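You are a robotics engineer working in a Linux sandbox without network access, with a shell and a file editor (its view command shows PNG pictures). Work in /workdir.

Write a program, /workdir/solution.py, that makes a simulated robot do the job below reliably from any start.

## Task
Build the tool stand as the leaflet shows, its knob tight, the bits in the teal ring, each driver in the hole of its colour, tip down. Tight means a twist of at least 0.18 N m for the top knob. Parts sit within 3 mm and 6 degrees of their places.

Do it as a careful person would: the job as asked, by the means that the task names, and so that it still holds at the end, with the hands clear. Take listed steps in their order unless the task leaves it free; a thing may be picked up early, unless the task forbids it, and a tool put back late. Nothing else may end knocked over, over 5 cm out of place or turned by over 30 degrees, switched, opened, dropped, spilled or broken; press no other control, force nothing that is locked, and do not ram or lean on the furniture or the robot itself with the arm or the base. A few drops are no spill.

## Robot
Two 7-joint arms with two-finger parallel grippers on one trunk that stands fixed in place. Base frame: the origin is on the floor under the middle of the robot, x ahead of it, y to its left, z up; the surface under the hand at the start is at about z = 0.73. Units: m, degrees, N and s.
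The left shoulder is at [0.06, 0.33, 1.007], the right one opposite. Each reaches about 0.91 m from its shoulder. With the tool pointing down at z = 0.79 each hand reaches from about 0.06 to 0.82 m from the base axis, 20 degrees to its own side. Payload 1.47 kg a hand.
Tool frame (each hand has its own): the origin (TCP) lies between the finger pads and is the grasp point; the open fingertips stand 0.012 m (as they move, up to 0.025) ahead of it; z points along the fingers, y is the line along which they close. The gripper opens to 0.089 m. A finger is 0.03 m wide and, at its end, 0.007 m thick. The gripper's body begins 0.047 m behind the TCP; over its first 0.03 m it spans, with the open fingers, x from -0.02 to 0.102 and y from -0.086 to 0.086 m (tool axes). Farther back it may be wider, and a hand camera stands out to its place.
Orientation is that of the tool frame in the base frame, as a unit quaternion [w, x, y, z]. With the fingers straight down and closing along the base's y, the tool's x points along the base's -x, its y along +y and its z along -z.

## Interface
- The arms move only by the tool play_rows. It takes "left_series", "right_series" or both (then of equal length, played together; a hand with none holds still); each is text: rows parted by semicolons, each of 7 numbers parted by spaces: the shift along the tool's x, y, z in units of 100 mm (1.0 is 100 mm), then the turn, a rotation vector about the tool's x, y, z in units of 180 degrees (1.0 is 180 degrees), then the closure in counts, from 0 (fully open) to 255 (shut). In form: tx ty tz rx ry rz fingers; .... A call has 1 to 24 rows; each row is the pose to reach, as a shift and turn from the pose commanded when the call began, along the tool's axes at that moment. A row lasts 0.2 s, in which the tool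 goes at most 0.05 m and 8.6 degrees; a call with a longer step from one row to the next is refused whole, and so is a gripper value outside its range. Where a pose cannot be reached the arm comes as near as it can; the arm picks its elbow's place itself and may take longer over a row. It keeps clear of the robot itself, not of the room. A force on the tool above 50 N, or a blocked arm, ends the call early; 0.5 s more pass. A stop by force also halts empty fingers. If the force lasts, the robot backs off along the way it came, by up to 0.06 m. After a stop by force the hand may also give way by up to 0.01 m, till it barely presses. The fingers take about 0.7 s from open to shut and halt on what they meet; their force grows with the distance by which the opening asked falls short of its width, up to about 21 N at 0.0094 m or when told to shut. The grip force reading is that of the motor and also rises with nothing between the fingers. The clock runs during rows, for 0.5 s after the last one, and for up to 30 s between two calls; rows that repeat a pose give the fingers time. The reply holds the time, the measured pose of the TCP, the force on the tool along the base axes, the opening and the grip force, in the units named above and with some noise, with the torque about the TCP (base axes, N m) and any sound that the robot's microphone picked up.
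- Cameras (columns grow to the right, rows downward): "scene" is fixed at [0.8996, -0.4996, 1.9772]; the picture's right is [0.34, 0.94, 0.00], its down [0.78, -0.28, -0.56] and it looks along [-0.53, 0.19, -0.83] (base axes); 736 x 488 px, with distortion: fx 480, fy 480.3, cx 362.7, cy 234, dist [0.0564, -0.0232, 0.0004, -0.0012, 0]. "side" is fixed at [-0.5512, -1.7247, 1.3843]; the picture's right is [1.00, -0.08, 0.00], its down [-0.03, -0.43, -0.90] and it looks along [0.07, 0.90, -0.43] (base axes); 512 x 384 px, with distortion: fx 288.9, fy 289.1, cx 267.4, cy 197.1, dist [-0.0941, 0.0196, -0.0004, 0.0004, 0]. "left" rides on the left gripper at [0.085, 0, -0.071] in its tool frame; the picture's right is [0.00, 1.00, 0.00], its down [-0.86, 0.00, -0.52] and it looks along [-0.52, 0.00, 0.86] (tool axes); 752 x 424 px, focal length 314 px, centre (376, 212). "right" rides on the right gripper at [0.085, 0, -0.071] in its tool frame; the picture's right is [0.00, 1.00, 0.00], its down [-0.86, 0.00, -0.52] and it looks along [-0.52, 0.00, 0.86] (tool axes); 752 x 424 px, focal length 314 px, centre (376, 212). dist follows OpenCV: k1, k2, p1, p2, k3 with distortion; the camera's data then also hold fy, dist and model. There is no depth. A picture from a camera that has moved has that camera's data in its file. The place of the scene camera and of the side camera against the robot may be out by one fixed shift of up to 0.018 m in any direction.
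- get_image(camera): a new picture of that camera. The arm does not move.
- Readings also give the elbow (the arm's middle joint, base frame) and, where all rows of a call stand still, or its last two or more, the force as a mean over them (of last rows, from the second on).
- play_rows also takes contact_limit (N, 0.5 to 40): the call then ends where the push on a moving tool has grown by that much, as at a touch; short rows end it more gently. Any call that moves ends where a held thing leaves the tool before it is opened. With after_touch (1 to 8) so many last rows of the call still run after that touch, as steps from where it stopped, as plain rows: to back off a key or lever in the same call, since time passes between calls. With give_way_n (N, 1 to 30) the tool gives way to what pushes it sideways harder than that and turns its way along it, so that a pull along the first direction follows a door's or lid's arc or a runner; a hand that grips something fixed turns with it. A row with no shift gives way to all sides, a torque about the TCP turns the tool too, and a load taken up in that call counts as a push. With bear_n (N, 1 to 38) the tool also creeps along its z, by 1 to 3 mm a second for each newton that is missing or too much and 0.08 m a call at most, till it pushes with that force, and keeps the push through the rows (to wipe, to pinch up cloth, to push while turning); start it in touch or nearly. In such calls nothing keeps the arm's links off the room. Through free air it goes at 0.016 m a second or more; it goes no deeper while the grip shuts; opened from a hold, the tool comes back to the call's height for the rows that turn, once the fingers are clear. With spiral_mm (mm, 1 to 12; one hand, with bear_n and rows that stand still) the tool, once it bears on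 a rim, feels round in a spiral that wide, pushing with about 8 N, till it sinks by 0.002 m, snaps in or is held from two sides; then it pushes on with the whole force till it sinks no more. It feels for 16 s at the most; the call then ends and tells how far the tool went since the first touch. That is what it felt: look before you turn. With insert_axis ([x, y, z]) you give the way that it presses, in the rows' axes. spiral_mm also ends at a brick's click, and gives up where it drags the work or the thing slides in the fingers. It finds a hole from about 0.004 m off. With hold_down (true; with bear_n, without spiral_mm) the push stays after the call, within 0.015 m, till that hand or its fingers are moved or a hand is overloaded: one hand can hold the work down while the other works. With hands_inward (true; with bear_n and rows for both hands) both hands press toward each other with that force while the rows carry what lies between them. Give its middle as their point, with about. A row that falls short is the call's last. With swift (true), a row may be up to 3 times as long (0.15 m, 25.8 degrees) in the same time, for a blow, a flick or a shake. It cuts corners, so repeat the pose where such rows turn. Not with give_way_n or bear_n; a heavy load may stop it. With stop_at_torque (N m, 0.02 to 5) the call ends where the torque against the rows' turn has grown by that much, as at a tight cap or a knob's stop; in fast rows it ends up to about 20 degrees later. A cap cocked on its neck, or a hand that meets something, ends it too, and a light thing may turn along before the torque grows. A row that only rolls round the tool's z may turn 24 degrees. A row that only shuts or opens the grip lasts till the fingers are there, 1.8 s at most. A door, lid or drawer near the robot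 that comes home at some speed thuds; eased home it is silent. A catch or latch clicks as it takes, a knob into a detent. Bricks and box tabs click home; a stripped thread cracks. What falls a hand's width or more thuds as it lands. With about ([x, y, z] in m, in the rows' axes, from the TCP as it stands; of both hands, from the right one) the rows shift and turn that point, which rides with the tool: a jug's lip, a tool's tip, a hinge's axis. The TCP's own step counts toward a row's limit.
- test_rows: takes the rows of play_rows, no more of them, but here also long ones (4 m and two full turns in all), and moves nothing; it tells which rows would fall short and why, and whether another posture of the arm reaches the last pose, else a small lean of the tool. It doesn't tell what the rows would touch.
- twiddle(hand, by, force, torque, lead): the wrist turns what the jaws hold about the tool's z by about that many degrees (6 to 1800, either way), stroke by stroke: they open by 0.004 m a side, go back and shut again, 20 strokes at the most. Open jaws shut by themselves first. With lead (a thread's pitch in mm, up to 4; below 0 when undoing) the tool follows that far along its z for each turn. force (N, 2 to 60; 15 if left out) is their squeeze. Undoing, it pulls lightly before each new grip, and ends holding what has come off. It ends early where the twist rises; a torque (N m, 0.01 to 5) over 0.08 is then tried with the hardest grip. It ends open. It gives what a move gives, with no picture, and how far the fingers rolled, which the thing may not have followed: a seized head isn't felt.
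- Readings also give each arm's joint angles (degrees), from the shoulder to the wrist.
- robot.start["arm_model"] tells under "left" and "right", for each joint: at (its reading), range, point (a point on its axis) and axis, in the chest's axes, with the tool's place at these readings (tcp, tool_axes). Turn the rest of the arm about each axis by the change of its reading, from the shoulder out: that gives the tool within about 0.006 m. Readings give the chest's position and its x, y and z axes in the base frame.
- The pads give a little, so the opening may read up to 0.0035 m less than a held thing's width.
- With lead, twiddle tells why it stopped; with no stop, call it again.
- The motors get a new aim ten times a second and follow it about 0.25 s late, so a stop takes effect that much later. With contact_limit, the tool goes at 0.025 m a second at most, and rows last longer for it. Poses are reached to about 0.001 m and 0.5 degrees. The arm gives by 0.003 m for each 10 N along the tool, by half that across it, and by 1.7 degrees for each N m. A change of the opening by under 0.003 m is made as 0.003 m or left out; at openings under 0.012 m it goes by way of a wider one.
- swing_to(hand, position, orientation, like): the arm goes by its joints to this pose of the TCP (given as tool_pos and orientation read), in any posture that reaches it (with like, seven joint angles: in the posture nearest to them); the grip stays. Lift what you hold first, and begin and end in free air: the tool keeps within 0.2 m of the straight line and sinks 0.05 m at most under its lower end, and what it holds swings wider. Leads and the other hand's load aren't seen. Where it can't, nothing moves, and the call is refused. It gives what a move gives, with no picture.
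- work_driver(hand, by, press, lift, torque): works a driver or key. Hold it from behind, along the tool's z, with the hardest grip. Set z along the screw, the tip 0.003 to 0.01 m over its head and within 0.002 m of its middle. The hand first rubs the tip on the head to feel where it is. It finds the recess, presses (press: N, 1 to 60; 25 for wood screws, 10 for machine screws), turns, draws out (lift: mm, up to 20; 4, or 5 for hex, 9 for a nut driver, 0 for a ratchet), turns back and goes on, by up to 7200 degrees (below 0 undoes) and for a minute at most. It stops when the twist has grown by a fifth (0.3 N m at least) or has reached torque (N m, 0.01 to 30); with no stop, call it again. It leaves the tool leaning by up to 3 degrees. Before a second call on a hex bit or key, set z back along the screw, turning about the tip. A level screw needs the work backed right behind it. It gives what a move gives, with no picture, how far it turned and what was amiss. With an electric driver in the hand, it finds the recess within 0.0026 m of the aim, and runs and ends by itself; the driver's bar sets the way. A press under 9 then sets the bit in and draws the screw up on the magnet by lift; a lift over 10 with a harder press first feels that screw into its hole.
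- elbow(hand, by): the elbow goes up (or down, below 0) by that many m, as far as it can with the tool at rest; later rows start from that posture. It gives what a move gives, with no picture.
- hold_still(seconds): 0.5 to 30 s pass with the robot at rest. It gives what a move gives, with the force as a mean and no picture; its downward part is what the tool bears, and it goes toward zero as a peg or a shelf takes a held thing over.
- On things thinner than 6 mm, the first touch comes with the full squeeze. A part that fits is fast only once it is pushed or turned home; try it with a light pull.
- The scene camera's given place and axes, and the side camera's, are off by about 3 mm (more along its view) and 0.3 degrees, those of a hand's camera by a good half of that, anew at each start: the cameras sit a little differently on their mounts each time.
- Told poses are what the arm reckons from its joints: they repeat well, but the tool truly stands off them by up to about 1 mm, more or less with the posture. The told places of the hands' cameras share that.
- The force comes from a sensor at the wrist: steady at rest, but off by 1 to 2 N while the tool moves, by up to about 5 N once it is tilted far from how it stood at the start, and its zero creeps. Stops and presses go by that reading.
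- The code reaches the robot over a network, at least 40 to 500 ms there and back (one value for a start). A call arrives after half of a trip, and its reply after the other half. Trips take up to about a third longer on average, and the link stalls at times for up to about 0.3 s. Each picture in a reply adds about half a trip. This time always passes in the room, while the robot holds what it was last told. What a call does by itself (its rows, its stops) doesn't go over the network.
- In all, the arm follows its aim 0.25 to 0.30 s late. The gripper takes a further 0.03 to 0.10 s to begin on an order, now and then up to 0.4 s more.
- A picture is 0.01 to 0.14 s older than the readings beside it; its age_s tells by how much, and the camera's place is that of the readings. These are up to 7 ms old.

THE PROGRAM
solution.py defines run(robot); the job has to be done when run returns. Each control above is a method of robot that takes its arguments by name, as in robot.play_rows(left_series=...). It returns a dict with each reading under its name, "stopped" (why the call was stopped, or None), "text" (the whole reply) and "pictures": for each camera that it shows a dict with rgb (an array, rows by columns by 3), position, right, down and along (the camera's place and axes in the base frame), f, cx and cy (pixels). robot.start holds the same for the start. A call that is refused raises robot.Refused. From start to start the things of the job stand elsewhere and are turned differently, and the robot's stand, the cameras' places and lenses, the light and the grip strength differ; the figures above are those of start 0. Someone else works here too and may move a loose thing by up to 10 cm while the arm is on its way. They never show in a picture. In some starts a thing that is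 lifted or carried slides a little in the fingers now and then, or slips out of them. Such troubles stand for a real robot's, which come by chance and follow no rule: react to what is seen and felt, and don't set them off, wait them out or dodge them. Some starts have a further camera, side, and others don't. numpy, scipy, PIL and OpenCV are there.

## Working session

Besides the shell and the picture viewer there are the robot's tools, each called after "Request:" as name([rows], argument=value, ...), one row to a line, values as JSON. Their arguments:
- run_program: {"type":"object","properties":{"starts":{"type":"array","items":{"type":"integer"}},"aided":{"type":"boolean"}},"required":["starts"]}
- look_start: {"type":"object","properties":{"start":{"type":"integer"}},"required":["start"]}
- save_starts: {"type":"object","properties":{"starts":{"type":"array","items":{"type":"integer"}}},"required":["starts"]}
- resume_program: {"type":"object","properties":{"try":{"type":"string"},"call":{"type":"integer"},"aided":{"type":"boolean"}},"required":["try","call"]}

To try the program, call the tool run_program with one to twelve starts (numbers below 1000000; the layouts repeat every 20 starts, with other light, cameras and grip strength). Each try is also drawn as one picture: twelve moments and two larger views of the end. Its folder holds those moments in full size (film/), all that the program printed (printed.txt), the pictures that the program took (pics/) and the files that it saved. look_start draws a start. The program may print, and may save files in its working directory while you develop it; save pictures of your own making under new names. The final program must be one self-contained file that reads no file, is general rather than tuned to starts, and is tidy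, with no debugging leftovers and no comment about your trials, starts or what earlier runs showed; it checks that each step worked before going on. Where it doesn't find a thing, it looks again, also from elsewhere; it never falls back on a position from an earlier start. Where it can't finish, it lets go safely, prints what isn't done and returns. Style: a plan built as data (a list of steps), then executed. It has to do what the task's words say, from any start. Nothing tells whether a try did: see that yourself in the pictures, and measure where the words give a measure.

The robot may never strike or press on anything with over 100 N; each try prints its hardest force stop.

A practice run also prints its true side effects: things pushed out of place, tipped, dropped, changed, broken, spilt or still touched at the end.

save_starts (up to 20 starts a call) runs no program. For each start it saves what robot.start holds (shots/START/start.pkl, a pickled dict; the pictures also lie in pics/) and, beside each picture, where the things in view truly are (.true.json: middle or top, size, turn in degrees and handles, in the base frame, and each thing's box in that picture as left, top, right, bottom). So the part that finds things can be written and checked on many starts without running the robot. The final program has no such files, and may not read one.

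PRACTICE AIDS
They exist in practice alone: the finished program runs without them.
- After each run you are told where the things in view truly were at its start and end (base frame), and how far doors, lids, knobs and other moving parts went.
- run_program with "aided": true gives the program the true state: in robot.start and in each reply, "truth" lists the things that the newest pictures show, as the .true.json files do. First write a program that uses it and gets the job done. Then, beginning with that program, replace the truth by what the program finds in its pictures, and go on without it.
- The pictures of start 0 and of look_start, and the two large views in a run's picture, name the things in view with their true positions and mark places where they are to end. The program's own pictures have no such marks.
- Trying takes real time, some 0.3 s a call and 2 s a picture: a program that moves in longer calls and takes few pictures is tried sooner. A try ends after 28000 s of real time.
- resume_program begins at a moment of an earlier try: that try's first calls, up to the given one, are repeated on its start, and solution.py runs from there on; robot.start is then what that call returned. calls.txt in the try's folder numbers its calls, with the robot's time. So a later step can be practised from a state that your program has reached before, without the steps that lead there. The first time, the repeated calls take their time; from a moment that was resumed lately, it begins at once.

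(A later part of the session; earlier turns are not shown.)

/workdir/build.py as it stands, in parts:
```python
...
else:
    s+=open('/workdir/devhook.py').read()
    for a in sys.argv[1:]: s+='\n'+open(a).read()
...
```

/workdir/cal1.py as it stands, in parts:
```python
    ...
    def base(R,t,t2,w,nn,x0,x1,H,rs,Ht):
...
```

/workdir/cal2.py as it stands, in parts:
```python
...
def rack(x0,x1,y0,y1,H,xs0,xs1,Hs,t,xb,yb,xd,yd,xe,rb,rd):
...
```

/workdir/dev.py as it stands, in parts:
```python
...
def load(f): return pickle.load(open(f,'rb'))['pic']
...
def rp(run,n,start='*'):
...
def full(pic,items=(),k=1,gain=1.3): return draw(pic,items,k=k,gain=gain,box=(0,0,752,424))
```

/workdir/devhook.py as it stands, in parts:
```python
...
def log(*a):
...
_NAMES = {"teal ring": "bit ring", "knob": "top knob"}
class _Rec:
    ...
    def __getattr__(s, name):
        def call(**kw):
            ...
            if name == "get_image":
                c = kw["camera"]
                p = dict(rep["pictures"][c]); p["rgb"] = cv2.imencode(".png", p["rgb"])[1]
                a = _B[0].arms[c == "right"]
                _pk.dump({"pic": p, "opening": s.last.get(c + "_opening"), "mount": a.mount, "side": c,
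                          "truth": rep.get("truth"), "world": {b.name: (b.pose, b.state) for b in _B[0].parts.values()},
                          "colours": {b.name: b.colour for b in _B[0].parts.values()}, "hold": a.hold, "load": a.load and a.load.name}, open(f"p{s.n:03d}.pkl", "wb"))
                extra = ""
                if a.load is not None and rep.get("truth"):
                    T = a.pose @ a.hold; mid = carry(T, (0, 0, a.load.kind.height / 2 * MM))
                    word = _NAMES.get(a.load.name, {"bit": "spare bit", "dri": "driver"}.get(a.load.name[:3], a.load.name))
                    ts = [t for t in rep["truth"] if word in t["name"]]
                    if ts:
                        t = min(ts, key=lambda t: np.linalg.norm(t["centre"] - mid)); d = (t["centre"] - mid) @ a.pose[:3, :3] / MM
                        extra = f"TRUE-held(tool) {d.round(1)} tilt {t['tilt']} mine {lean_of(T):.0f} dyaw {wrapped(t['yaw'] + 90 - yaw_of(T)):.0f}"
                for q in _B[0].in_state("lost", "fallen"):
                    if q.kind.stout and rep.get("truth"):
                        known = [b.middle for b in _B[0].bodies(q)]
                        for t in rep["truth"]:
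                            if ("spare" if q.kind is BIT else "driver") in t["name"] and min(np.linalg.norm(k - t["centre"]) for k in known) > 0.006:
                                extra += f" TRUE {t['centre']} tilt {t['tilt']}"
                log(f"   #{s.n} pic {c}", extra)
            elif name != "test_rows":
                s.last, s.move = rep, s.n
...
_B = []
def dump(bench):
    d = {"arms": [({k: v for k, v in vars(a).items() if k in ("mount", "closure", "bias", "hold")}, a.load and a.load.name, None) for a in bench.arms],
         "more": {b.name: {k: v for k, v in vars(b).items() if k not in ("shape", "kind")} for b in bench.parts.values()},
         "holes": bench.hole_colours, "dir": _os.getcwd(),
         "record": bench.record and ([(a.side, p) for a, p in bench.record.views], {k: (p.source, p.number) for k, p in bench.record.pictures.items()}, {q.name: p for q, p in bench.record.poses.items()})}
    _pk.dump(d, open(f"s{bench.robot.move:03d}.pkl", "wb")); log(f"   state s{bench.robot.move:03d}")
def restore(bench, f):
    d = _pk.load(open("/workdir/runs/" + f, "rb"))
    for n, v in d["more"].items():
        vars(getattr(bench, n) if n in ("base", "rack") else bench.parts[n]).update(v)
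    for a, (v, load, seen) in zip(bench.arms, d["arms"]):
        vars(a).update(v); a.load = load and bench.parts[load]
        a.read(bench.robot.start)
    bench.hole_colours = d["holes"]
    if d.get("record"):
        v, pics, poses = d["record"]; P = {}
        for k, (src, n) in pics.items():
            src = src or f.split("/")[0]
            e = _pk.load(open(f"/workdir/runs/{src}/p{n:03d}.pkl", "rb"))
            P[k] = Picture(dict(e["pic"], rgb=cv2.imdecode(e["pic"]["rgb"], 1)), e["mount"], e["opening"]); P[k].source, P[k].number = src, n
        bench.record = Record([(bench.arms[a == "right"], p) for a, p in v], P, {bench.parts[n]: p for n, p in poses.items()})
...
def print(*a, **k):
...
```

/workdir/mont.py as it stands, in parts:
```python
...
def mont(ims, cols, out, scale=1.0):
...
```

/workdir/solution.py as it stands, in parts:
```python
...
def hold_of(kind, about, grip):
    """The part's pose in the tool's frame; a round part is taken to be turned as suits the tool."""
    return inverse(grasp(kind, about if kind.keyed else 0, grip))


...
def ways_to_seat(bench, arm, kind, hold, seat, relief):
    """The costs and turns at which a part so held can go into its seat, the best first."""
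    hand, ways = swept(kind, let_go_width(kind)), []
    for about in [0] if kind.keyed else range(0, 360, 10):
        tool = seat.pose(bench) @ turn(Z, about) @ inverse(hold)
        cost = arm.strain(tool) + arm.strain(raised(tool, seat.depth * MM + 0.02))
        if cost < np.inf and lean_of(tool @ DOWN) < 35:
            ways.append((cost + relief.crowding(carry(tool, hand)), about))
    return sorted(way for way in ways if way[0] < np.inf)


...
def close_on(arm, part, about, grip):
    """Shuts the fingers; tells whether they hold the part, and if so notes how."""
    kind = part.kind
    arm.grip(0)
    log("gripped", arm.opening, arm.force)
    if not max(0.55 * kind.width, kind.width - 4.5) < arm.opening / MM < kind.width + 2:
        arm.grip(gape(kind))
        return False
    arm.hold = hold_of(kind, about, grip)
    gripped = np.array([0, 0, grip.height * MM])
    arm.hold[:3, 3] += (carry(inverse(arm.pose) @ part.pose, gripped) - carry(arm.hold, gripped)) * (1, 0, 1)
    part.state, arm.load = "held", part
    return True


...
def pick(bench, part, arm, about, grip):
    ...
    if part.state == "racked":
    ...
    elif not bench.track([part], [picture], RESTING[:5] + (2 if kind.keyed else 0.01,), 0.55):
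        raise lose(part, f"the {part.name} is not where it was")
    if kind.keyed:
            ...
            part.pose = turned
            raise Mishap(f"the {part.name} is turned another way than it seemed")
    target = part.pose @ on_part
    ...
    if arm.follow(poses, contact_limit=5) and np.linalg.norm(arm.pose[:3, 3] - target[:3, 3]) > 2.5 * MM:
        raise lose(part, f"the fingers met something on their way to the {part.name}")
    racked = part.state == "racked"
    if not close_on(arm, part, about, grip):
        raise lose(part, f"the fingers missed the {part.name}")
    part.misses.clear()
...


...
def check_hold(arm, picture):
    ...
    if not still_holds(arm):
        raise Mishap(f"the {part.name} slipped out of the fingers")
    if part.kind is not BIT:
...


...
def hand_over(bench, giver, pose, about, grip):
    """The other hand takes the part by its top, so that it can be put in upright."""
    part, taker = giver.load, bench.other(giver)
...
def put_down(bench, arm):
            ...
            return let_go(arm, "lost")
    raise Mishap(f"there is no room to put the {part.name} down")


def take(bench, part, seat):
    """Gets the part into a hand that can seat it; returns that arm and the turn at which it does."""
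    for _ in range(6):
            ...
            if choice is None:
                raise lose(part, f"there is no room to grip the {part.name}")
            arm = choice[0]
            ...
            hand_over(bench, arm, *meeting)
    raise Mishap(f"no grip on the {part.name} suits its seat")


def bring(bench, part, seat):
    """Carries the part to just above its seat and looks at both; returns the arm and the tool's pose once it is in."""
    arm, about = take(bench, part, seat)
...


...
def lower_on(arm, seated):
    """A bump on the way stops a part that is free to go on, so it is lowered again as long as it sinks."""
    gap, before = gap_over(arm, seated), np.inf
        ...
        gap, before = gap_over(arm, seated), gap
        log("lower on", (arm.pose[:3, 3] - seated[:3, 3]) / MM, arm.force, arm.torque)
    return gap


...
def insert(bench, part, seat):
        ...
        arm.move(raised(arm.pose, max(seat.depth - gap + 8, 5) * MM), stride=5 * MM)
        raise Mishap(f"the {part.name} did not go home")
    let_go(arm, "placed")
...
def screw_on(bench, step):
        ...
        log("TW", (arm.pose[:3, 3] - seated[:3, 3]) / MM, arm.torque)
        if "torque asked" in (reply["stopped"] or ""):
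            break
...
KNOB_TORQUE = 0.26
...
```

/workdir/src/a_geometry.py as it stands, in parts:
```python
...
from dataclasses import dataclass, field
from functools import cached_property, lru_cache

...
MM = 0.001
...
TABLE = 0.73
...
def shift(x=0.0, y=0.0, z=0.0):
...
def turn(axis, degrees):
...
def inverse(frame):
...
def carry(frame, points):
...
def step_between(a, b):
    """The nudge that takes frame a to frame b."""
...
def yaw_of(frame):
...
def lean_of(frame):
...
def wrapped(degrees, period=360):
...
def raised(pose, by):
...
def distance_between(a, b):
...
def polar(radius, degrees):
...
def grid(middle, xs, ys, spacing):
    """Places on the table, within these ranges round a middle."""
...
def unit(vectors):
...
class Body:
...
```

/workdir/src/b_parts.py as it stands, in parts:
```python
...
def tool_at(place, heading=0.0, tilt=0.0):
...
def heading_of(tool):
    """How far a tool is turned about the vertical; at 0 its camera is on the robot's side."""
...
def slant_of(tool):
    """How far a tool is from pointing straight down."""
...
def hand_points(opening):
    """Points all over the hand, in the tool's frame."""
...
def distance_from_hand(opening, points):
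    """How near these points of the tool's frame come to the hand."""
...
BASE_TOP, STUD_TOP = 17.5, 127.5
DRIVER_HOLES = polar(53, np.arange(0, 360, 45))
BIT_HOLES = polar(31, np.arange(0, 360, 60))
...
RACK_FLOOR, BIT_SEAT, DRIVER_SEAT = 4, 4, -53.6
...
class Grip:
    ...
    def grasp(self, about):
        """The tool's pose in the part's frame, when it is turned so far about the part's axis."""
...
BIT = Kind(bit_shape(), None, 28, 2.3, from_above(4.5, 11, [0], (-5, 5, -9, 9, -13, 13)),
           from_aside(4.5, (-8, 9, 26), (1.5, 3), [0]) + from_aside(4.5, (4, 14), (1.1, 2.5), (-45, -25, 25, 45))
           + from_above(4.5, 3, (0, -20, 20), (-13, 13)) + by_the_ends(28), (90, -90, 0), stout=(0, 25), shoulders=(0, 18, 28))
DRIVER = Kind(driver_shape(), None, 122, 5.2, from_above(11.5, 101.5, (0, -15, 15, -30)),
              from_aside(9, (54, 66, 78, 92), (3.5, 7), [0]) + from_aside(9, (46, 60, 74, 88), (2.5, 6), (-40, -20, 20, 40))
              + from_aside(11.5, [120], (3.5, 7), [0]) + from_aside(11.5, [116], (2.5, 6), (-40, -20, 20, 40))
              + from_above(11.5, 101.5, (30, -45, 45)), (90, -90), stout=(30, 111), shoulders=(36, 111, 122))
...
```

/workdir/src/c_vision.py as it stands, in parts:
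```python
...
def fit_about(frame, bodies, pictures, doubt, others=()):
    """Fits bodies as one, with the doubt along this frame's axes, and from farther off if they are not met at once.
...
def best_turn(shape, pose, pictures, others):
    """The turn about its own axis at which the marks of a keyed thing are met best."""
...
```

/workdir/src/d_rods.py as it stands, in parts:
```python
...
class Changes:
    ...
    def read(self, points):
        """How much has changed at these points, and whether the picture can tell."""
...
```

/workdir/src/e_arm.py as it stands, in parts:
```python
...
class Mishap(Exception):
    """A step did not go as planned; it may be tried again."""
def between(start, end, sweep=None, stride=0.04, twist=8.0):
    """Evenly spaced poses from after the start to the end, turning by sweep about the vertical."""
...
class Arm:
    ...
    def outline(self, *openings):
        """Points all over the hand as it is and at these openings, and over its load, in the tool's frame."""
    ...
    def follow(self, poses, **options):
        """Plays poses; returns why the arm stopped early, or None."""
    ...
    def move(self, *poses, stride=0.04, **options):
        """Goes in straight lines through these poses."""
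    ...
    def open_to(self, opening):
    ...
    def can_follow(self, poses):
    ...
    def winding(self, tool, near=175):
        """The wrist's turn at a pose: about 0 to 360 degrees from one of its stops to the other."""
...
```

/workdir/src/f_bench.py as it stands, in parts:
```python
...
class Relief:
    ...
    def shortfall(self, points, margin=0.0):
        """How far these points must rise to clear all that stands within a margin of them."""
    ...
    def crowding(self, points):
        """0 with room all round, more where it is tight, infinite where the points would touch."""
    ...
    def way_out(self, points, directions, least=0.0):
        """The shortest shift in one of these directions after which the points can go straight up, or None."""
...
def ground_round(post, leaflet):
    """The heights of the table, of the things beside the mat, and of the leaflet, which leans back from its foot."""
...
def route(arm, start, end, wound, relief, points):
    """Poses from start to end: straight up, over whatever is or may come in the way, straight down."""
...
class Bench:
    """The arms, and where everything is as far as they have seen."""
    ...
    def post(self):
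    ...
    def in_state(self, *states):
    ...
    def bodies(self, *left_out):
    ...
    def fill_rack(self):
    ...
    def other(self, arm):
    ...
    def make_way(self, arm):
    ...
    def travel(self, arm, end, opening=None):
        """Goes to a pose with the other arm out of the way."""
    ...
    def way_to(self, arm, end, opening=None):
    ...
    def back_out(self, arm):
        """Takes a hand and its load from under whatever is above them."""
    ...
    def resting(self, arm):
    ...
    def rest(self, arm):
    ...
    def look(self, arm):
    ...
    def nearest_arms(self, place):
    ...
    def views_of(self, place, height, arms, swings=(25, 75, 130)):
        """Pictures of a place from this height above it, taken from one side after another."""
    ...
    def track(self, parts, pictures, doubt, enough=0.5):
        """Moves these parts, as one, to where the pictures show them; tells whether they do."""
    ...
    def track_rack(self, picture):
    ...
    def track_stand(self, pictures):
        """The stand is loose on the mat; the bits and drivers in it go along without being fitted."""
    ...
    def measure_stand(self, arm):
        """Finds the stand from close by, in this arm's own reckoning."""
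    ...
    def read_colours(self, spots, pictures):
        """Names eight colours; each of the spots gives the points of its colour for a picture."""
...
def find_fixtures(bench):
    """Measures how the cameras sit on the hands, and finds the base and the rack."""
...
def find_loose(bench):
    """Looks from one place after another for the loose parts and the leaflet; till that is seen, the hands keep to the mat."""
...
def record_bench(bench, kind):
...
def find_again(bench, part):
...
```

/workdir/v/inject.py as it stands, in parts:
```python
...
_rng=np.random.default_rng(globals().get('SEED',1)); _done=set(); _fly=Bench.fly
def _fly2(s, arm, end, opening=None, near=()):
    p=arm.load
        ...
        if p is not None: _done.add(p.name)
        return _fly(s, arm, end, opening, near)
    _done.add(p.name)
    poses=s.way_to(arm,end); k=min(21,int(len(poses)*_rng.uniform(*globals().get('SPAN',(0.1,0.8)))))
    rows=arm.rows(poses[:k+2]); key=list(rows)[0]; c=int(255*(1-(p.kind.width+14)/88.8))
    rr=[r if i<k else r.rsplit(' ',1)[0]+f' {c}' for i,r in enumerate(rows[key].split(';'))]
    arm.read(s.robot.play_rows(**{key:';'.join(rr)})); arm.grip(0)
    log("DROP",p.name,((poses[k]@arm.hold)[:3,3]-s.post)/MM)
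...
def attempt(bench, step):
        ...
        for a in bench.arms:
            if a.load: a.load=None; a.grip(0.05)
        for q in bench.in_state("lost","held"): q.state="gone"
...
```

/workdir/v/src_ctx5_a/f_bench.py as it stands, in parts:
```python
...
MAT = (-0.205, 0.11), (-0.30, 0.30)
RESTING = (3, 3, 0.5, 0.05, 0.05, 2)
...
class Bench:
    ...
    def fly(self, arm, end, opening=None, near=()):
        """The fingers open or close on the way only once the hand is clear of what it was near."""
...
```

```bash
class Record:
    """Pictures of the bench, with the views that they were taken from and the poses that the rods had."""
    views: list
    pictures: dict
    poses: dict


def record_bench(bench, kind):
    """Takes the pictures against which a rod of this kind will show if it falls."""
    middle = (bench.post + bench.rack.pose[:3, 3]) / 2
    targets = np.r_[grid(middle, (-0.1, 0.13), (-0.2, 0.2), 0.016), grid(middle, (-0.22, 0.2), (-0.3, 0.4), 0.035)]
    rim = np.c_[polar(0.052, np.arange(0, 360, 12)), np.zeros(30)]
    targets = np.concatenate([targets + 4 * MM * Z] + [bench.post + rim * scale + height * Z for scale, height in
                                                       ((1, 0.03), (1, 0.085), (0.6, 0.085), (0.6, 0.11))])
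    aims = [bench.post + 0.05 * Z, middle, bench.rack.pose[:3, 3] + 0.03 * X]
    views = bench.choose_views(targets, aims, 8, bench.relief().with_stray(kind), bench.bodies())
    bench.record = Record(views, bench.visit(views), {part: part.pose for part in bench.bodies() if part.kind.is_rod})


def changes_for(bench, part):
    record, pictures = bench.record, bench.visit(bench.record.views)
    moved = [Body(rod.shape, pose) for rod, before in record.poses.items()
             if rod.state == "lost" or distance_between(before, rod.pose) > 0.01
             for pose in [before] + [rod.pose] * (rod.state != "lost")]
    log("CHANGES", part.name, {k: picture.number for k, picture in pictures.items()}, {k: picture.number for k, picture in record.pictures.items()})
    return [Changes(picture, record.pictures[k], bench.bodies(), moved, part) for k, picture in pictures.items() if k in record.pictures]


def empty_holes(bench, kind):
    """The poses of a bit or driver in those holes of the rack and the stand that have none."""
    host, places, height = ("teal ring", BIT_HOLES, BIT_SEAT) if kind is BIT else ("colour disc", DRIVER_HOLES, DRIVER_SEAT)
    holes = [bench.parts[host].pose @ shift(*np.array([*place, height]) * MM) for place in places]
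    holes += [bench.rack.pose @ part.slot for part in bench.parts.values() if part.kind is kind]
    return [hole for hole in holes if all(distance_between(hole, part.pose) > 5 * MM for part in bench.bodies())]


def look_closer(bench, part, suspect):
    """Checks a rod's suspected pose from close by; tells whether it is there, and if so notes how it lies."""
    kind, relief, pictures = part.kind, bench.relief(), bench.close_ups(part, suspect, 4 if part.kind is BIT else 3)
    middle = carry(suspect, (0, 0, np.mean(kind.stout) * MM))
    log("CLOSER", part.name, [picture.number for picture in pictures], middle.round(4).tolist(), suspect[:3, 2].round(3).tolist())
    floor = TABLE if relief.under(middle) > middle[2] + 0.01 else relief.under(middle)
    found = fit_rod(kind, middle, suspect[:3, 2], pictures, bench.bodies(), floor, empty_holes(bench, kind)) if pictures else Fit(None)
    if found.support > 0.28:
        come_to_rest(part, found.pose, relief)
        log("found", round(found.support, 2), part.middle / MM, part.pose[:3, 2])
    else:
        part.misses += [middle] * 2
    return part.state != "lost"


def find_fallen(bench, part):
    """Looks for a bit or driver where it may have stayed, then by what has changed on the bench."""
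    def allowed(points):
        return part.unmissed(points) & np.all(np.abs(points[..., :2] - bench.post[:2] + (0.08, 0)) < (0.28, 0.5), -1)

    def there(suspect):
        return allowed(carry(suspect, (0, 0, stout * MM))) and look_closer(bench, part, suspect)

    relief, stout = Relief(bench.bodies()), np.mean(part.kind.stout)
    below = [hole for hole in empty_holes(bench, part.kind) if np.linalg.norm((hole - part.pose)[:2, 3]) < 8 * MM]
    if any(map(there, below or [part.pose] * (relief.shortfall(part.points) > -8 * MM))):
        return
    views = changes_for(bench, part)
    for _ in range(4):
        merit, middle, axis = search_rod(part.kind, views, lambda points: relief.under(points, 2 * MM), allowed)
        log("suspect", round(merit, 2), None if middle is None else (middle / MM).round(), axis)
        if merit < 0.8 and there(bench.rack.pose @ part.slot) or merit > 0.2 and there(pose_along(middle, axis, stout)):
            return
    part.misses.clear()
    raise Mishap(f"the {part.name} is nowhere to be seen")


def find_again(bench, part):
    """Finds a lost part. A rod that stands upright in the rack counts as racked, in whichever slot."""
    if not part.kind.is_rod:
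        return find_moved(bench, part)
    find_fallen(bench, part)
    for other in bench.parts.values():
        if other.kind is part.kind and distance_between(bench.rack.pose @ other.slot, part.pose) < 2.5 * MM and lean_of(part.pose) < 4:
            part.slot, other.slot, part.state = other.slot, part.slot, "racked"
            return bench.fill_rack()
EOF
sed -i 's/^RACK_FLOOR, BIT_SEAT, DRIVER_SEAT = 4, 4, -53.6/RACK_FLOOR, BIT_SEAT, DRIVER_SEAT = 4, 4, -53.6\nLEAFLET_SLOPE = 60/' src/b_parts.py
git -C /workdir status 2>/dev/null | head -2; grep -n "def search" -A22 v/src_ctx5_a/c_vision.py
```

```text
216:def search(kind, rests, places, picture, keep=4):
217-    """The likeliest poses for a thing that lies in one of these ways at one of these places."""
218-    found = []
219-    for rest in rests:
220-        spots = carry(rest, kind.shape.spots) + places[:, None]
221-        seen = picture.inside(picture.project(places))
222-        tint = np.zeros(len(places))
223-        for part in np.array_split(np.flatnonzero(seen), 1 + seen.sum() // 8000):
224-            if len(part):
225-                tint[part] = colour_match(np.median(picture.colours(spots[part]), 1), kind.colour)
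226-        likely = np.flatnonzero(tint > 0.15)
227-        tiles = np.floor(places[likely, :2] / 0.06) @ (1, 1000)
228-        for tile in np.unique(tiles):
229-            members = likely[tiles == tile]
230-            middle = places[members].mean(0)
231-            merit = picture.rate(kind.shape, shift(*middle) @ rest, places[members] - middle, turning=False)
232-            merit *= 0.5 + 0.5 * tint[members]
233-            found.append((merit.max(), shift(*places[members[merit.argmax()]]) @ rest))
234-    return [pose for _, pose in sorted(found, key=lambda entry: -entry[0])[:keep]]
235-
236-
237-def best_turn(shape, pose, pictures, others):
238-    """The turn about its own axis at which the marks of a keyed thing are met best."""
```

```bash
cd /workdir && cat > src/g_skills.py <<'EOF'


# ---------------------------------------------------------------- choosing how to hold a part

STEEPEST = 62


@dataclass(frozen=True)
class Seat:
    """Where a part belongs: a place (mm) on a host, how far above it the part begins to go in, and how near is home."""
    host: str
    place: tuple
    depth: float
    slack: float = 2.5

    def pose(self, bench):
        return bench.parts[self.host].pose @ shift(*np.array(self.place) * MM)


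def hold_of(kind, grip, about):
    """The part's pose in the tool's frame; a round part is taken to be turned as suits the tool."""
    return inverse(grip.grasp(about * kind.keyed))


def ways_to_seat(bench, arm, kind, grip, hold, seat, relief):
    """The costs and turns at which a part so held can go into its seat, the best first."""
    hand, ways = grip.hand(grip.release), []
    for about in ([0] if kind.keyed else range(0, 360, 10)) if slant_of(hold) < 35 else []:
        tool = seat.pose(bench) @ turn(Z, about) @ inverse(hold)
        cost = arm.strain(tool) + arm.strain(raised(tool, seat.depth * MM + 0.02))
        if cost < np.inf:
            ways.append((cost + relief.crowding(carry(tool, hand)), about))
    return sorted(way for way in ways if way[0] < np.inf)


def choose_turn(bench, arm, kind, grip, hold, seat, relief, lead=()):
    """The best of the ways to seat a part that the arm can follow after these leading poses, or None."""
    start, wound = (lead[-1], arm.winding(lead[-1])) if lead else (arm.pose, arm.wound)
    points, tried = np.r_[grip.hand(grip.release), carry(hold, kind.shape.points)], []
    for _, about in ways_to_seat(bench, arm, kind, grip, hold, seat, relief):
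        if len(tried) < 6 and all(abs(wrapped(about - other)) > 25 for other in tried):
            tried.append(about)
            tool = seat.pose(bench) @ turn(Z, about) @ inverse(hold)
            over = raised(tool, seat.depth * MM + 0.012)
            if arm.can_follow([*lead, *route(arm, start, over, wound, relief, points), *between(over, tool)]):
                return about
    return None


def ways_to_receive(kind, grip, hold):
    """The costs, grips and turns with which a second hand can take a part so held; only odd grips leave it room."""
    ways, turned = [], heading_of(inverse(hold))
    for taking, about in itertools.product(kind.grips if grip in kind.odd_grips else [], (turned, turned + 180)):
        hand = taking.hand(taking.gape)
        room = min(distance_from_hand(opening, carry(hold @ taking.grasp(about) @ shift(z=-back), hand))
                   for opening in (grip.width * MM, grip.release) for back in (0, 0.02))
        if room > 2 * MM:
            ways.append((taking.cost + 4 * MM / room, taking, about))
    return ways


def lean_to_lay(kind, grip, hold):
    """The first of a part's leans at which it can be put on a table when so held, or None."""
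    for lean in kind.leans:
        tool = turn(Y, lean) @ inverse(hold)
        lowest = carry(turn(Y, lean), kind.shape.points)[:, 2].min()
        if slant_of(tool) <= STEEPEST and carry(tool, grip.hand(grip.release))[:, 2].min() > lowest - 0.5 * MM:
            return lean
    return None


@lru_cache(None)
def detour(kind, grip):
    """The cost of getting from this grip to a better one, by way of the other hand or the table."""
    hold = hold_of(kind, grip, 0)
    if ways_to_receive(kind, grip, hold):
        return 22
    lean = lean_to_lay(kind, grip, hold)
    return np.inf if lean is None else 34 + 4 * kind.leans.index(lean) * (not kind.is_rod)


def way_in(part, grip, tool, relief):
    """From which shift the open fingers can slide on to the part, if possible from above; or None."""
    hand = carry(tool, hand_points(grip.gape))
    up = unit(Z - tool[:3, 1] * tool[2, 1])
    directions = [carry(turn(tool[:3, 1], side * degrees), up) for degrees in range(0, 76, 15) for side in (-1, 1)][1:]
    clear = min(part.points[:, 2].max() - hand[:, 2].min(), 0.025) + 5 * MM
    return relief.way_out(hand, [way for way in directions if way @ tool[:3, 2] < -0.3], clear)


def ways_to_pick(bench, part, seat, relief):
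    """The costs, arms, grips and turns with which a part can be picked up, and whether it can then be seated at once."""
    kind, options, onward = part.kind, [], {}
    for grip, about in itertools.product([*kind.grips, *kind.odd_grips], range(0, 360, 10)):
        tool = part.pose @ grip.grasp(about)
        if slant_of(tool) > STEEPEST or abs(tool[2, 1]) > 0.5:
            continue
        strains = {arm: arm.strain(tool) + arm.strain(raised(tool, 0.06)) + 0.5 * bench.resting(arm) for arm in bench.arms}
        room = relief.crowding(carry(tool, grip.hand(grip.gape))) if min(strains.values()) < np.inf else np.inf
        for arm, strain in strains.items():
            cost = strain + room + grip.cost + 10 * abs(tool[2, 1]) + slant_of(tool) / 30
            if cost < np.inf:
                key = arm, grip, about * kind.keyed
                if key not in onward:
                    onward[key] = ways_to_seat(bench, arm, kind, grip, hold_of(kind, grip, about), seat, relief)
                options += [(cost + seating, arm, grip, about, True) for seating, _ in onward[key][:1]]
                options.append((cost + detour(kind, grip), arm, grip, about, False))
    return sorted((option for option in options if option[0] < np.inf), key=lambda option: option[0])


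def choose_pick(bench, part, seat):
    """The arm, grip, turn and way in with which a part is best picked up on its way to its seat."""
    kind, relief, tried = part.kind, bench.relief(part), []
    for cost, arm, grip, about, direct in ways_to_pick(bench, part, seat, relief):
        if len(tried) > 30 or any((direct, arm, grip.tilt) == other[:3] and abs(wrapped(about - other[3])) < 25 for other in tried):
            continue
        tool = part.pose @ grip.grasp(about)
        way = way_in(part, grip, tool, relief)
        log("option", round(cost, 1), direct, arm.side, about, grip, None if way is None else way / MM)
        if way is not None:
            tried.append((direct, arm, grip.tilt, about))
            bench.make_way(arm)
            lead = bench.way_to(arm, shift(*way) @ tool, grip.gape) + [tool]
            if arm.can_follow(lead) and not (
                    direct and choose_turn(bench, arm, kind, grip, hold_of(kind, grip, about), seat, relief, lead) is None):
                return arm, grip, about, way
    raise lose(part, f"there is no room to grip the {part.name}")


# ---------------------------------------------------------------- taking parts and putting them down

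MEETING_PLACE = (0.37, 0.0, 0.96)


def lose(part, text):
    part.state = "lost"
    part.misses.append(part.middle)
    return Mishap(text)


def close_on(arm, part, grip, about):
    """Shuts the fingers; tells whether they hold the part, and if so notes how."""
    arm.open_to(0)
    log("gripped", arm.opening, arm.force)
    if not max(0.77 * grip.width, grip.width - 4.5) < arm.opening / MM < grip.width + 2:
        return False
    hold, gripped = hold_of(part.kind, grip, about), np.array([0, 0, grip.height * MM])
    hold[:3, 3] += (carry(inverse(arm.pose) @ part.pose, gripped) - carry(hold, gripped)) * (1, 0, 1)
    part.state, arm.load, arm.grip, arm.hold = "held", part, grip, hold
    return True


def look_before_gripping(bench, arm, part):
    """Sees where a part is from just above it; a rod that has fallen is known better from the looks that found it."""
    if part.state == "racked":
        bench.track_rack(bench.look(arm))
    elif not part.kind.is_rod:
        picture = bench.look(arm)
        if not bench.track([part], [picture], RESTING, 0.55):
            raise lose(part, f"the {part.name} is not where it was")
        turned = best_turn(part.shape, part.pose, [picture], bench.bodies(part)) if part.kind.keyed else part.pose
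        if np.degrees(np.linalg.norm(step_between(part.pose, turned)[3:])) > 10:
            part.pose = turned
            raise Mishap(f"the {part.name} is turned another way than it seemed")


def pick(bench, part, arm, grip, about, way):
    hover = raised(shift(*way) @ part.pose @ grip.grasp(about), (7 if part.kind.is_rod else 25) * MM)
    bench.travel(arm, hover, grip.gape)
    look_before_gripping(bench, arm, part)
    target, relief = part.pose @ grip.grasp(about), bench.relief(part)
    grazing = carry(target, hand_points(grip.gape))[:, 2].min() < part.points[:, 2].min() + 1.5 * MM
    poses = between(arm.pose, shift(*way) @ target, stride=4 * MM)
    poses += between(poses[-1], shift(*4 * MM * unit(way)) @ target, stride=4 * MM)
    poses += between(poses[-1], raised(target, -1.2 * MM * grazing), stride=(1 if grazing else 4) * MM)
    if arm.follow(poses, contact_limit=5) and distance_between(arm.pose, target) > 2.5 * MM:
        raise lose(part, f"the fingers met something on their way to the {part.name}")
    if not close_on(arm, part, grip, about):
        wrong_end = part.kind is BIT and MM < arm.opening < grip.width * MM
        arm.open_to(grip.gape)
        if not wrong_end:
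            raise lose(part, f"the fingers missed the {part.name}")
        part.pose, part.state = part.pose @ shift(z=part.kind.height * MM) @ turn(Y, 180), "loose"
        raise Mishap(f"the {part.name} lies the other way round")
    part.misses.clear()
    if part.kind.is_rod and lean_of(part.pose) < 25:
        lift = max(0.02, relief.shortfall(carry(part.pose, [(0, 0, 0)])) + 8 * MM) * part.pose[:3, 2]
    else:
        bench.back_out(arm)
        lift = 0.02 * Z
    arm.move(shift(*lift) @ arm.pose, stride=0.01)
    check_hold(bench, arm)


def check_hold(bench, arm, picture=None):
    """Makes sure that the part is still held, and sees how far it has slid; a rod hardly shows between the pads."""
    part = arm.load
    if not arm.still_holds:
        raise Mishap(f"the {part.name} slipped out of the fingers")
    if not part.kind.is_rod:
        picture, doubt = picture or bench.look(arm), (2, 1, 2, 2, 2, 2) if part.kind.keyed else (2, 0.2, 2, 0.3, 3, 0.01)
        found = fit_about(picture.tool @ shift(z=0.015), [Body(part.shape, picture.tool @ arm.hold)], [picture], doubt)
        if found.support > 0.5:
            arm.hold = inverse(picture.tool) @ found.pose @ picture.tool @ arm.hold


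def meet(bench, giver):
    """Holds the part out where the other hand can take it; returns that hand's grip and turn, or None."""
    taker, options = bench.other(giver), []
    for cost, grip, about in ways_to_receive(giver.load.kind, giver.grip, giver.hold):
        taken = giver.hold @ grip.grasp(about)
        for heading, tilt in itertools.product(range(0, 360, 15), range(-90, 91, 15)):
            given = tool_at(MEETING_PLACE, heading, tilt)
            tools = (giver, given), (taker, given @ taken), (taker, given @ taken @ shift(z=-0.1))
            awkward = sum(arm.strain(tool) + (slant_of(tool) / 45) ** 2 + 4 * arm.sense * tool[1, 2] for arm, tool in tools)
            options.append((cost + awkward, given, given @ taken, grip, about))
    for cost, given, taken, grip, about in sorted(options, key=lambda option: option[0])[:20]:
        log("meeting", round(cost, 1), given[:3, 2], taken[:3, 2], about, grip)
        bench.make_way(giver)
        if cost < np.inf and giver.can_follow(bench.way_to(giver, given)):
            bench.fly(giver, given)
            if taker.can_follow(bench.way_to(taker, taken @ shift(z=-0.1)) + between(taken @ shift(z=-0.1), taken)):
                return grip, about
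    return None


def hand_over(bench, giver, grip, about):
    """The other hand takes the part by its top, so that it can be put in upright."""
    part, taker = giver.load, bench.other(giver)
    check_hold(bench, giver)
    part.pose = giver.pose @ giver.hold
    target = part.pose @ grip.grasp(about)
    bench.fly(taker, target @ shift(z=-0.1), grip.gape)
    taker.move(target @ shift(z=-0.035))
    met = taker.move(target, stride=3 * MM, contact_limit=6) and distance_between(taker.pose, target) > 3 * MM
    if met or not close_on(taker, part, grip, about):
        taker.open_to(grip.gape)
        taker.move(taker.pose @ shift(z=-0.1))
        return put_down(bench, giver)
    giver.load = None
    giver.open_to(giver.grip.release)
    giver.move(giver.pose @ shift(z=-0.015), stride=5 * MM)
    giver.move(giver.pose @ shift(z=-0.08))
    check_hold(bench, taker)


def let_go(arm, state):
    part = arm.load
    part.pose, part.state, arm.load = arm.pose @ arm.hold, state, None
    arm.open_to(arm.grip.release)
    arm.move(raised(arm.pose, 0.045), stride=0.01)


def put_down(bench, arm):
    """Sets the held part on the open mat, a keyed part turned as on the post."""
    check_hold(bench, arm)
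    part, kind, relief = arm.load, arm.load.kind, bench.relief()
    lean, rim = lean_to_lay(kind, arm.grip, arm.hold), max(kind.radius, kind.height / 2) * MM + 0.025
    places = grid(bench.post, *((low + rim, high - rim) for low, high in MAT), 0.02)
    worth = np.minimum(relief.room(places), rim + 0.07) - 0.1 * np.linalg.norm(places - arm.shoulder - 0.3 * X, axis=1)
    points, options = arm.outline(arm.grip.release), []
    for place, heading in itertools.product(places[np.argsort(-worth)[:6]], range(0, 360, 15) if lean is not None else []):
        pose = shift(*place) @ turn(Z, heading) @ turn(Y, lean) @ shift(z=-kind.height / 2 * MM)
        tool = pose @ inverse(arm.hold)
        tool = raised(tool, TABLE + MM - carry(tool, points)[:, 2].min())
        askew = abs(wrapped(heading - yaw_of(bench.base.pose))) * kind.keyed
        options.append((arm.strain(tool) + relief.crowding(carry(tool, points)) + askew / 15, tool))
    bench.make_way(arm)
    for cost, tool in sorted(options, key=lambda option: option[0])[:12]:
        if cost < np.inf and arm.can_follow(bench.way_to(arm, tool)):
            bench.fly(arm, raised(tool, 0.015))
            arm.move(raised(tool, -4 * MM), stride=1.5 * MM, contact_limit=4)
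            return let_go(arm, "lost")
    raise Mishap(f"there is no room to put the {part.name} down")


def take(bench, part, seat):
    """Gets the part into a hand that can seat it; returns that arm and the turn at which it does."""
    for _ in range(8):
        arm = next((arm for arm in bench.arms if arm.load is part), None)
        if arm is None:
            if part.state == "lost":
                find_again(bench, part)
            arm, *choice = choose_pick(bench, part, seat)
            if seat.host == "base":
                bench.measure_stand(arm)
            pick(bench, part, arm, *choice)
        bench.make_way(arm)
        about = choose_turn(bench, arm, part.kind, arm.grip, arm.hold, seat, bench.relief())
        if about is not None:
            return arm, about
        meeting = meet(bench, arm)
        hand_over(bench, arm, *meeting) if meeting else put_down(bench, arm)
    raise Mishap(f"no grip on the {part.name} suits its seat")


# ---------------------------------------------------------------- putting parts in place

def bring(bench, part, seat):
    """Carries the part to just above its seat and looks at both; returns the arm and the tool's pose once it is in."""
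    arm, about = take(bench, part, seat)
    on_seat = turn(Z, about) @ inverse(arm.hold)
    bench.travel(arm, raised(seat.pose(bench) @ on_seat, seat.depth * MM + 0.012))
    picture = bench.look(arm)
    check_hold(bench, arm, picture)
    if seat.host == "rack":
        bench.track_rack(picture)
    elif not part.kind.keyed:
        if not bench.track_stand([picture]):
            bench.measure_stand(bench.other(arm))
            bench.travel(arm, raised(seat.pose(bench) @ on_seat, seat.depth * MM + 0.012))
        elif part.kind.is_rod:
            bench.track([bench.parts[seat.host]], [picture], (0.5, 0.5, 0.3, 0.05, 0.05, 1))
    return arm, seat.pose(bench) @ turn(Z, about) @ inverse(arm.hold)


def gap_over(arm, seated):
    return (arm.pose[2, 3] - seated[2, 3]) / MM


def lower(arm, seated, depth):
    """Lowers the held part until it bears; returns how far (mm) it stays above its seat, below 0 if it met nothing."""
    poses = between(arm.pose, raised(seated, (depth + 3) * MM), stride=3 * MM)
    poses += between(poses[-1], raised(seated, 3 * MM), stride=(1.5 if depth < 20 else 3) * MM)
    poses += between(poses[-1], raised(seated, -7 * MM), stride=1 * MM)
    stop = arm.follow(poses, contact_limit=5)
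    log("lower", bool(stop), (arm.pose[:3, 3] - seated[:3, 3]) / MM, arm.force, arm.torque)
    return gap_over(arm, seated)


def lower_on(arm, seated):
    """A bump on the way stops a part that is free to go on, so it is lowered again as long as it sinks."""
    gap, before = gap_over(arm, seated), np.inf
    while 1.5 < gap < before - 0.7 and arm.still_holds:
        arm.move(raised(arm.pose, -(gap + 7) * MM), stride=(1 if gap < 10 else 2) * MM, contact_limit=6)
        gap, before = gap_over(arm, seated), gap
        log("lower on", (arm.pose[:3, 3] - seated[:3, 3]) / MM, arm.force, arm.torque)
    return gap


def feel_round(arm, width):
    """Feels round for the opening with the held part."""
    arm.follow([arm.pose] * 2, bear_n=8, spiral_mm=width, insert_axis=(-arm.pose[2, :3]).tolist())
    log("spiral", arm.force, arm.torque)


def withdraw(bench, arm, seated, seat, text):
    """Lifts a part off a seat that it did not go into. It is put down so that it is taken anew; a driver goes by the rack."""
    part = arm.load
    arm.move(raised(arm.pose, max(seat.depth - gap_over(arm, seated) + 8, 5) * MM), stride=5 * MM)
    if part.kind is not DRIVER or seat.host == "rack":
        put_down(bench, arm)
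    return Mishap(f"the {part.name} {text}")


def insert(bench, part, seat, state):
    arm, seated = bring(bench, part, seat)
    lower(arm, seated, seat.depth)
    gap = lower_on(arm, seated)
    if gap > seat.slack and arm.still_holds:
        feel_round(arm, 2 if part.kind is DRIVER else 3.5)
        gap = lower_on(arm, seated)
    if not arm.still_holds:
        raise Mishap(f"the {part.name} slipped out of the fingers")
    if not -5.5 < gap < seat.slack:
        raise withdraw(bench, arm, seated, seat, "did not go home")
    let_go(arm, state)
    part.pose = seat.pose(bench)
    return arm


def check_placed(bench, arm, part, seat):
    """Sees that a part of the stand sits on the post, if need be from elsewhere."""
    others = bench.views_of(bench.post, 0.175, bench.nearest_arms(bench.post))
    for picture in itertools.chain([bench.look(arm)], others):
        bench.track_stand([picture])
        seen = bench.track([part], [picture], (1, 1, 2, 0.1, 0.1, 2 if part.kind.keyed else 0.01), 0.45)
        if seen and distance_between(part.pose, seat.pose(bench)) < 3 * MM:
            part.pose = part.pose if part.kind.keyed else seat.pose(bench)
            return
        part.pose = seat.pose(bench)
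    raise lose(part, f"the {part.name} is not seen in its place")


def twist(bench, arm, by):
    """Turns the held knob on its thread; tells whether it has come tight."""
    reply = arm.read(bench.robot.twiddle(hand=arm.side, by=by, force=15, torque=KNOB_TORQUE, lead=np.copysign(KNOB_PITCH, by)))
    log("twist", reply["stopped"])
    return "torque asked" in (reply["stopped"] or "")
EOF
cat > src/h_plan.py <<'EOF'


# ---------------------------------------------------------------- the steps

def survey(bench, step):
    if bench.base.pose is None or bench.rack.pose is None:
        find_fixtures(bench)
    find_loose(bench)


def is_in_place(bench, part, seat):
    """Finds the part if it is lost; it may have fallen into its seat."""
    if part.state == "lost":
        find_again(bench, part)
        if distance_between(part.pose, seat.pose(bench)) < 2.5 * MM and lean_of(part.pose) < 5:
            part.pose, part.state = seat.pose(bench), "placed"
    return part.state == "placed"


def stack(bench, step):
    part = bench.parts[step.part]
    if not is_in_place(bench, part, step.seat):
        check_placed(bench, insert(bench, part, step.seat, "placed"), part, step.seat)


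def screw_on(bench, step):
    """The knob meets its thread some way above its seat, and is tight only if it has run all the way down."""
    part, seat = bench.parts[step.part], step.seat
    arm, seated = bring(bench, part, seat)
    if lower(arm, seated, seat.depth) > KNOB_THREAD + 1.3:
        feel_round(arm, 3)
    if not (arm.still_holds and abs(gap_over(arm, seated) - KNOB_THREAD) < 3):
        raise withdraw(bench, arm, seated, seat, "did not meet its thread")
    if not (any(twist(bench, arm, 1800) for _ in range(3)) and abs(gap_over(arm, seated)) < seat.slack):
        for _ in range(2):
            twist(bench, arm, -1800)
        arm.open_to(0)
        raise withdraw(bench, arm, seated, seat, "did not come tight on its seat")
    let_go(arm, "placed")
    part.pose = seat.pose(bench)
    bench.track_stand([bench.look(arm)])


def read_hole_colours(bench, step):
    disc = bench.parts["colour disc"]
    rings = [carry(disc.pose, np.c_[polar(8.1, np.arange(0, 360, 15)) + hole, np.full(24, 6)] * MM) for hole in DRIVER_HOLES]
    place = disc.pose[:3, 3]
    bench.hole_colours = bench.read_colours([lambda picture, ring=ring: ring for ring in rings],
                                            bench.views_of(place, 0.12, bench.nearest_arms(place)))


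def handle_spots(driver, picture):
    """Points of a driver's handle that face the camera."""
    axis = carry(driver.pose, np.outer(np.arange(66, 108, 2), Z) * MM)
    return axis + 4.6 * MM * unit((picture.eye - axis) * (1, 1, 0))


def read_driver_colours(bench, step):
    drivers = [part for part in bench.parts.values() if part.kind is DRIVER]

    def pictures():
        place = np.mean([driver.pose[:3, 3] for driver in drivers], 0) + 0.08 * Z
        for picture in bench.views_of(place - 0.05 * X, 0.12, bench.nearest_arms(place), (15, 50, 100)):
            bench.track_rack(picture)
            yield picture

    for driver, name in zip(drivers, bench.read_colours([partial(handle_spots, driver) for driver in drivers], pictures())):
        driver.colour = name


def note_bench(bench, step):
    record_bench(bench, step.part)


def fit_bit(bench, step):
    part = bench.parts[step.part]
    if not is_in_place(bench, part, step.seat):
        insert(bench, part, step.seat, "placed")


def fit_driver(bench, step):
    """A driver is put in the stand only straight from the rack, which sets it true in the fingers."""
    part = next(part for part in bench.parts.values() if part.colour == bench.hole_colours[step.part])
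    if not is_in_place(bench, part, step.seat):
        if part.state != "racked":
            insert(bench, part, Seat("rack", tuple(part.slot[:3, 3] / MM), 48, 20), "racked")
        insert(bench, part, step.seat, "placed")


def inspect(bench, step):
    pass


# ---------------------------------------------------------------- the plan

TRIES, ROUNDS = 6, 3


@dataclass(frozen=True, eq=False)
class Step:
    """The steps that follow can go on without one that may wait."""
    text: str
    action: callable
    part: object = None
    seat: Seat = None
    may_wait: bool = False


def on_post(height):
    return Seat("base", (0, 0, BASE_TOP + height), STUD_TOP - BASE_TOP - height)


PLAN = [
    Step("find the parts", survey),
    Step("put the well disc on the post", stack, "well disc", on_post(0)),
    Step("put the spacer tube on the post", stack, "spacer tube", on_post(28)),
    Step("put the colour disc on the post", stack, "colour disc", on_post(58)),
    Step("read the colours of the holes", read_hole_colours),
    Step("put the teal ring on the post", stack, "teal ring", on_post(80)),
    Step("screw the knob tight", screw_on, "knob", Seat("teal ring", (0, 0, 22), 8)),
    Step("read the colours of the drivers", read_driver_colours),
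    Step("note how the bench looks before the bits", note_bench, BIT),
    *[Step(f"put bit {6 - k} in the teal ring", fit_bit, f"bit {6 - k}",
           Seat("teal ring", (*BIT_HOLES[hole], BIT_SEAT), 6, 3.2), may_wait=True)
      for k, hole in enumerate((1, 0, 2, 5, 3, 4))],
    Step("note how the bench looks before the drivers", note_bench, DRIVER),
    *[Step(f"put the matching driver in hole {hole + 1}", fit_driver, hole,
           Seat("colour disc", (*DRIVER_HOLES[hole], DRIVER_SEAT), 60), may_wait=True)
      for hole in (1, 2, 0, 3, 7, 4, 6, 5)],
    Step("see that all bits and drivers stand in their holes", inspect, may_wait=True),
]


def recover(bench):
    """Notes what has left a hand, and takes empty hands up from the work."""
    for arm in bench.arms:
        if arm.load is not None and not arm.still_holds:
            part, arm.load = arm.load, None
            part.pose, part.state = arm.pose @ arm.hold, "lost"
        if arm.load is None and not bench.resting(arm):
            bench.back_out(arm)
            arm.move(raised(arm.pose, 0.04), stride=0.01)


def free_hands(bench):
    """Puts down what is still held; where no room is found for it, it is set on whatever is below."""
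    for arm in bench.arms:
        try:
            if arm.load is not None:
                put_down(bench, arm)
        except Mishap:
            arm.move(raised(arm.pose, TABLE - arm.pose[2, 3]), stride=4 * MM, contact_limit=4)
            let_go(arm, "lost")


def attempt(bench, step):
    log("==", step.text)
    log(dump(bench))
    for _ in range(TRIES):
        try:
            step.action(bench, step)
            return True
        except Mishap as mishap:
            print(f"{step.text}: {mishap}")
            recover(bench)
    free_hands(bench)
    return False


def run(robot):
    bench, undone = Bench(robot), list(PLAN)
    for _ in range(ROUNDS):
        for step in list(undone):
            if attempt(bench, step):
                undone.remove(step)
            elif not step.may_wait:
                break
    for arm in bench.arms:
        bench.rest(arm)
    for step in undone:
        print("not done:", step.text)
EOF
sed -i 's/^LEAFLET_SLOPE = 60/KNOB_THREAD, KNOB_PITCH, KNOB_TORQUE = 5.9, 1.0, 0.26\nLEAFLET_SLOPE = 60/' src/b_parts.py
sed -i 's/from functools import cached_property, lru_cache/from functools import cached_property, lru_cache, partial/' src/a_geometry.py
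python3 - <<'EOF'
p='/workdir/devhook.py'; s=open(p).read()
s=s.replace('for q in _B[0].in_state("lost", "fallen"):','for q in _B[0].in_state("lost", "loose"):')
s=s.replace('if k in ("mount", "closure", "bias", "hold")','if k in ("mount", "closure", "bias", "hold", "grip")')
s=s.replace('"holes": bench.hole_colours,','"holes": bench.hole_colours, "leaflet": bench.leaflet.pose,')
s=s.replace('''    bench.hole_colours = d["holes"]
''','''    bench.hole_colours = d["holes"]; bench.leaflet.pose = d.get("leaflet")
    if bench.post is not None: bench.ground = ground_round(bench.post, bench.leaflet.pose if bench.leaflet.pose is not None else shift(*bench.post + 0.125 * X))
''')
s=s.replace('''                if a.load is not None and rep.get("truth"):''','''                for q in _B[0].parts.values():
                    if q.state == "lost" and q.slot is None and q.pose is not None:
                        extra += "".join(f" TRUE {t['centre']} tilt {t['tilt']}" for t in rep.get("truth") or [] if _NAMES.get(q.name, q.name) == t["name"])
                if a.load is not None and rep.get("truth"):''')
open(p,'w').write(s)
p='/workdir/v/inject.py'; s=open(p).read()
s=s.replace("def _fly2(s, arm, end, opening=None, near=()):","def _fly2(s, arm, end, opening=None):").replace("_fly(s, arm, end, opening, near)","_fly(s, arm, end, opening)").replace("p.kind.width","arm.grip.width").replace("arm.grip(0)","arm.open_to(0)").replace("a.grip(0.05)","a.open_to(0.05)")
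open(p,'w').write(s)
EOF
cat > v/lf.py <<'EOF'
import sys,time; sys.path.insert(0,'/workdir')
exec(open('v/t_views.py').read().split("if __name__")[0])
for st in range(7,15):
    b=Bench(R); pics=[]
    for n in (10,12,14,16,18):
        try: pic,d=rp(18,n,st)
        except Exception: continue
        if d['opening']>0.085 and pic.tool[2,3]>0.95: pics.append(pic); w=d['world']
    for f in (b.base,b.rack): f.pose,f.state=w[f.name][0],'fixed'
    b.fill_rack(); b.overviews=lambda: iter(pics); print('--',st,len(pics),b.post)
    t=time.time(); find_loose(b); print(round(time.time()-t,1))
EOF
python3 v/lf.py 2>&1 | cut -c1-120 | sed 's/array//' | grep -v -E "well|colour|teal"
```

```text
-- 7 3 [ 0.59 -0.04  0.73]
spot spacer tube 0.88 (([495.1 , 265.45, 730.04]), 0)
spot knob 0.62 None
spot leaflet 0.62 None
spot knob 0.84 (([478.81, -47.51, 729.92]), 0)
spot leaflet 0.62 None
spot leaflet 0.62 None
49.6
-- 8 2 [0.54 0.01 0.73]
spot spacer tube 0.92 (([425.59, -26.99, 729.88]), 0)
spot knob 0.81 (([ 356.03, -114.27,  729.95]), 0)
spot leaflet 0.62 None
spot leaflet 0.62 None
32.9
-- 9 1 [ 0.44 -0.04  0.73]
spot spacer tube 0.94 (([277.17, -23.95, 729.87]), 0)
spot knob 0.88 (([336.36, -76.86, 729.89]), 0)
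spot leaflet 0.62 None
29.6
-- 10 2 [0.44 0.11 0.73]
spot spacer tube 0.9 (([320.13, 189.19, 729.89]), 0)
spot knob 0.7 (([ 236.98, -119.7 ,  729.84]), 0)
spot leaflet 0.62 None
spot leaflet 0.87 (([609.99, 113.48, 731.17]), -1)
29.2
-- 11 3 [0.44 0.11 0.73]
spot spacer tube 0.8 (([290.3 ,  51.77, 729.73]), 0)
spot knob 0.62 None
spot leaflet 0.62 None
spot knob 0.65 (([ 251.16, -175.58,  729.78]), 0)
spot leaflet 0.91 (([616.53,  84.77, 733.58]), -4)
29.5
-- 12 1 [0.54 0.06 0.73]
spot spacer tube 0.88 (([385.36,   4.7 , 730.  ]), 0)
spot knob 0.81 (([359.31, -49.67, 729.93]), 0)
spot leaflet 0.62 None
25.2
-- 13 1 [0.54 0.01 0.73]
spot spacer tube 0.86 (([ 350.01, -131.97,  729.97]), 0)
spot knob 0.62 None
spot leaflet 0.86 (([725.61,  88.59, 732.17]), -12)
25.7
-- 14 3 [0.44 0.01 0.73]
spot spacer tube 0.62 None
spot knob 0.62 None
spot leaflet 0.62 None
spot spacer tube 0.84 (([ 327.61, -263.59,  729.8 ]), 0)
spot knob 0.62 None
spot leaflet 0.83 (([623.76,  18.4 , 741.09]), -15)
spot knob 0.75 (([544.62, -33.11, 729.91]), 0)
28.6
```

```bash
cd /workdir && cat > v/lf2.py <<'EOF'
import sys,time; sys.path.insert(0,'/workdir')
exec(open('dev.py').read())
ims=[]
for st,n in ((7,10),(7,12),(8,12),(9,10),(12,10),(14,12)):
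    pic,d=rp(18,n,st); ims.append(cv2.resize(full(pic),None,fx=0.66,fy=0.66,interpolation=cv2.INTER_AREA))
mont(ims,2,'v/a.png')
EOF
python3 v/lf2.py
```

```text
Traceback (most recent call last):
  File "/workdir/v/lf2.py", line 5, in <module>
    pic,d=rp(18,n,st); ims.append(cv2.resize(full(pic),None,fx=0.66,fy=0.66,interpolation=cv2.INTER_AREA))
          ~~^^^^^^^^^
  File "<string>", line 18, in rp
IndexError: list index out of range
```

View /workdir/v/a.png

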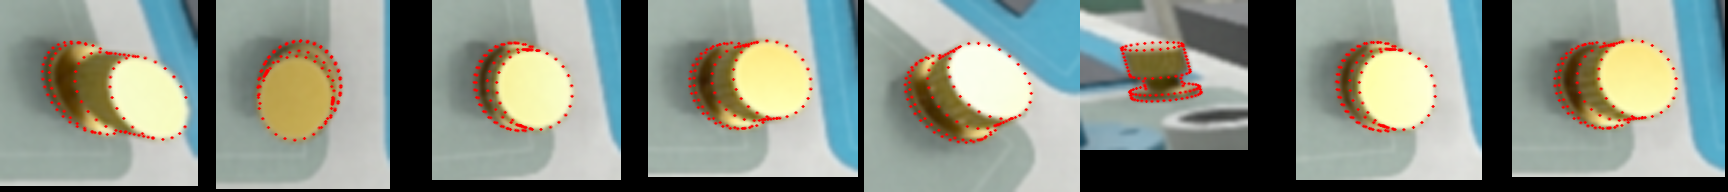

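```bash
cd /workdir && sed -i 's/((7,10),(7,12),(8,12),(9,10),(12,10),(14,12))/((7,10),(7,12),(8,12),(9,10),(12,10),(13,10))/' v/lf2.py && python3 v/lf2.py
```

```text
Traceback (most recent call last):
  File "/workdir/v/lf2.py", line 5, in <module>
    pic,d=rp(18,n,st); ims.append(cv2.resize(full(pic),None,fx=0.66,fy=0.66,interpolation=cv2.INTER_AREA))
          ~~^^^^^^^^^
  File "<string>", line 18, in rp
IndexError: list index out of range
```

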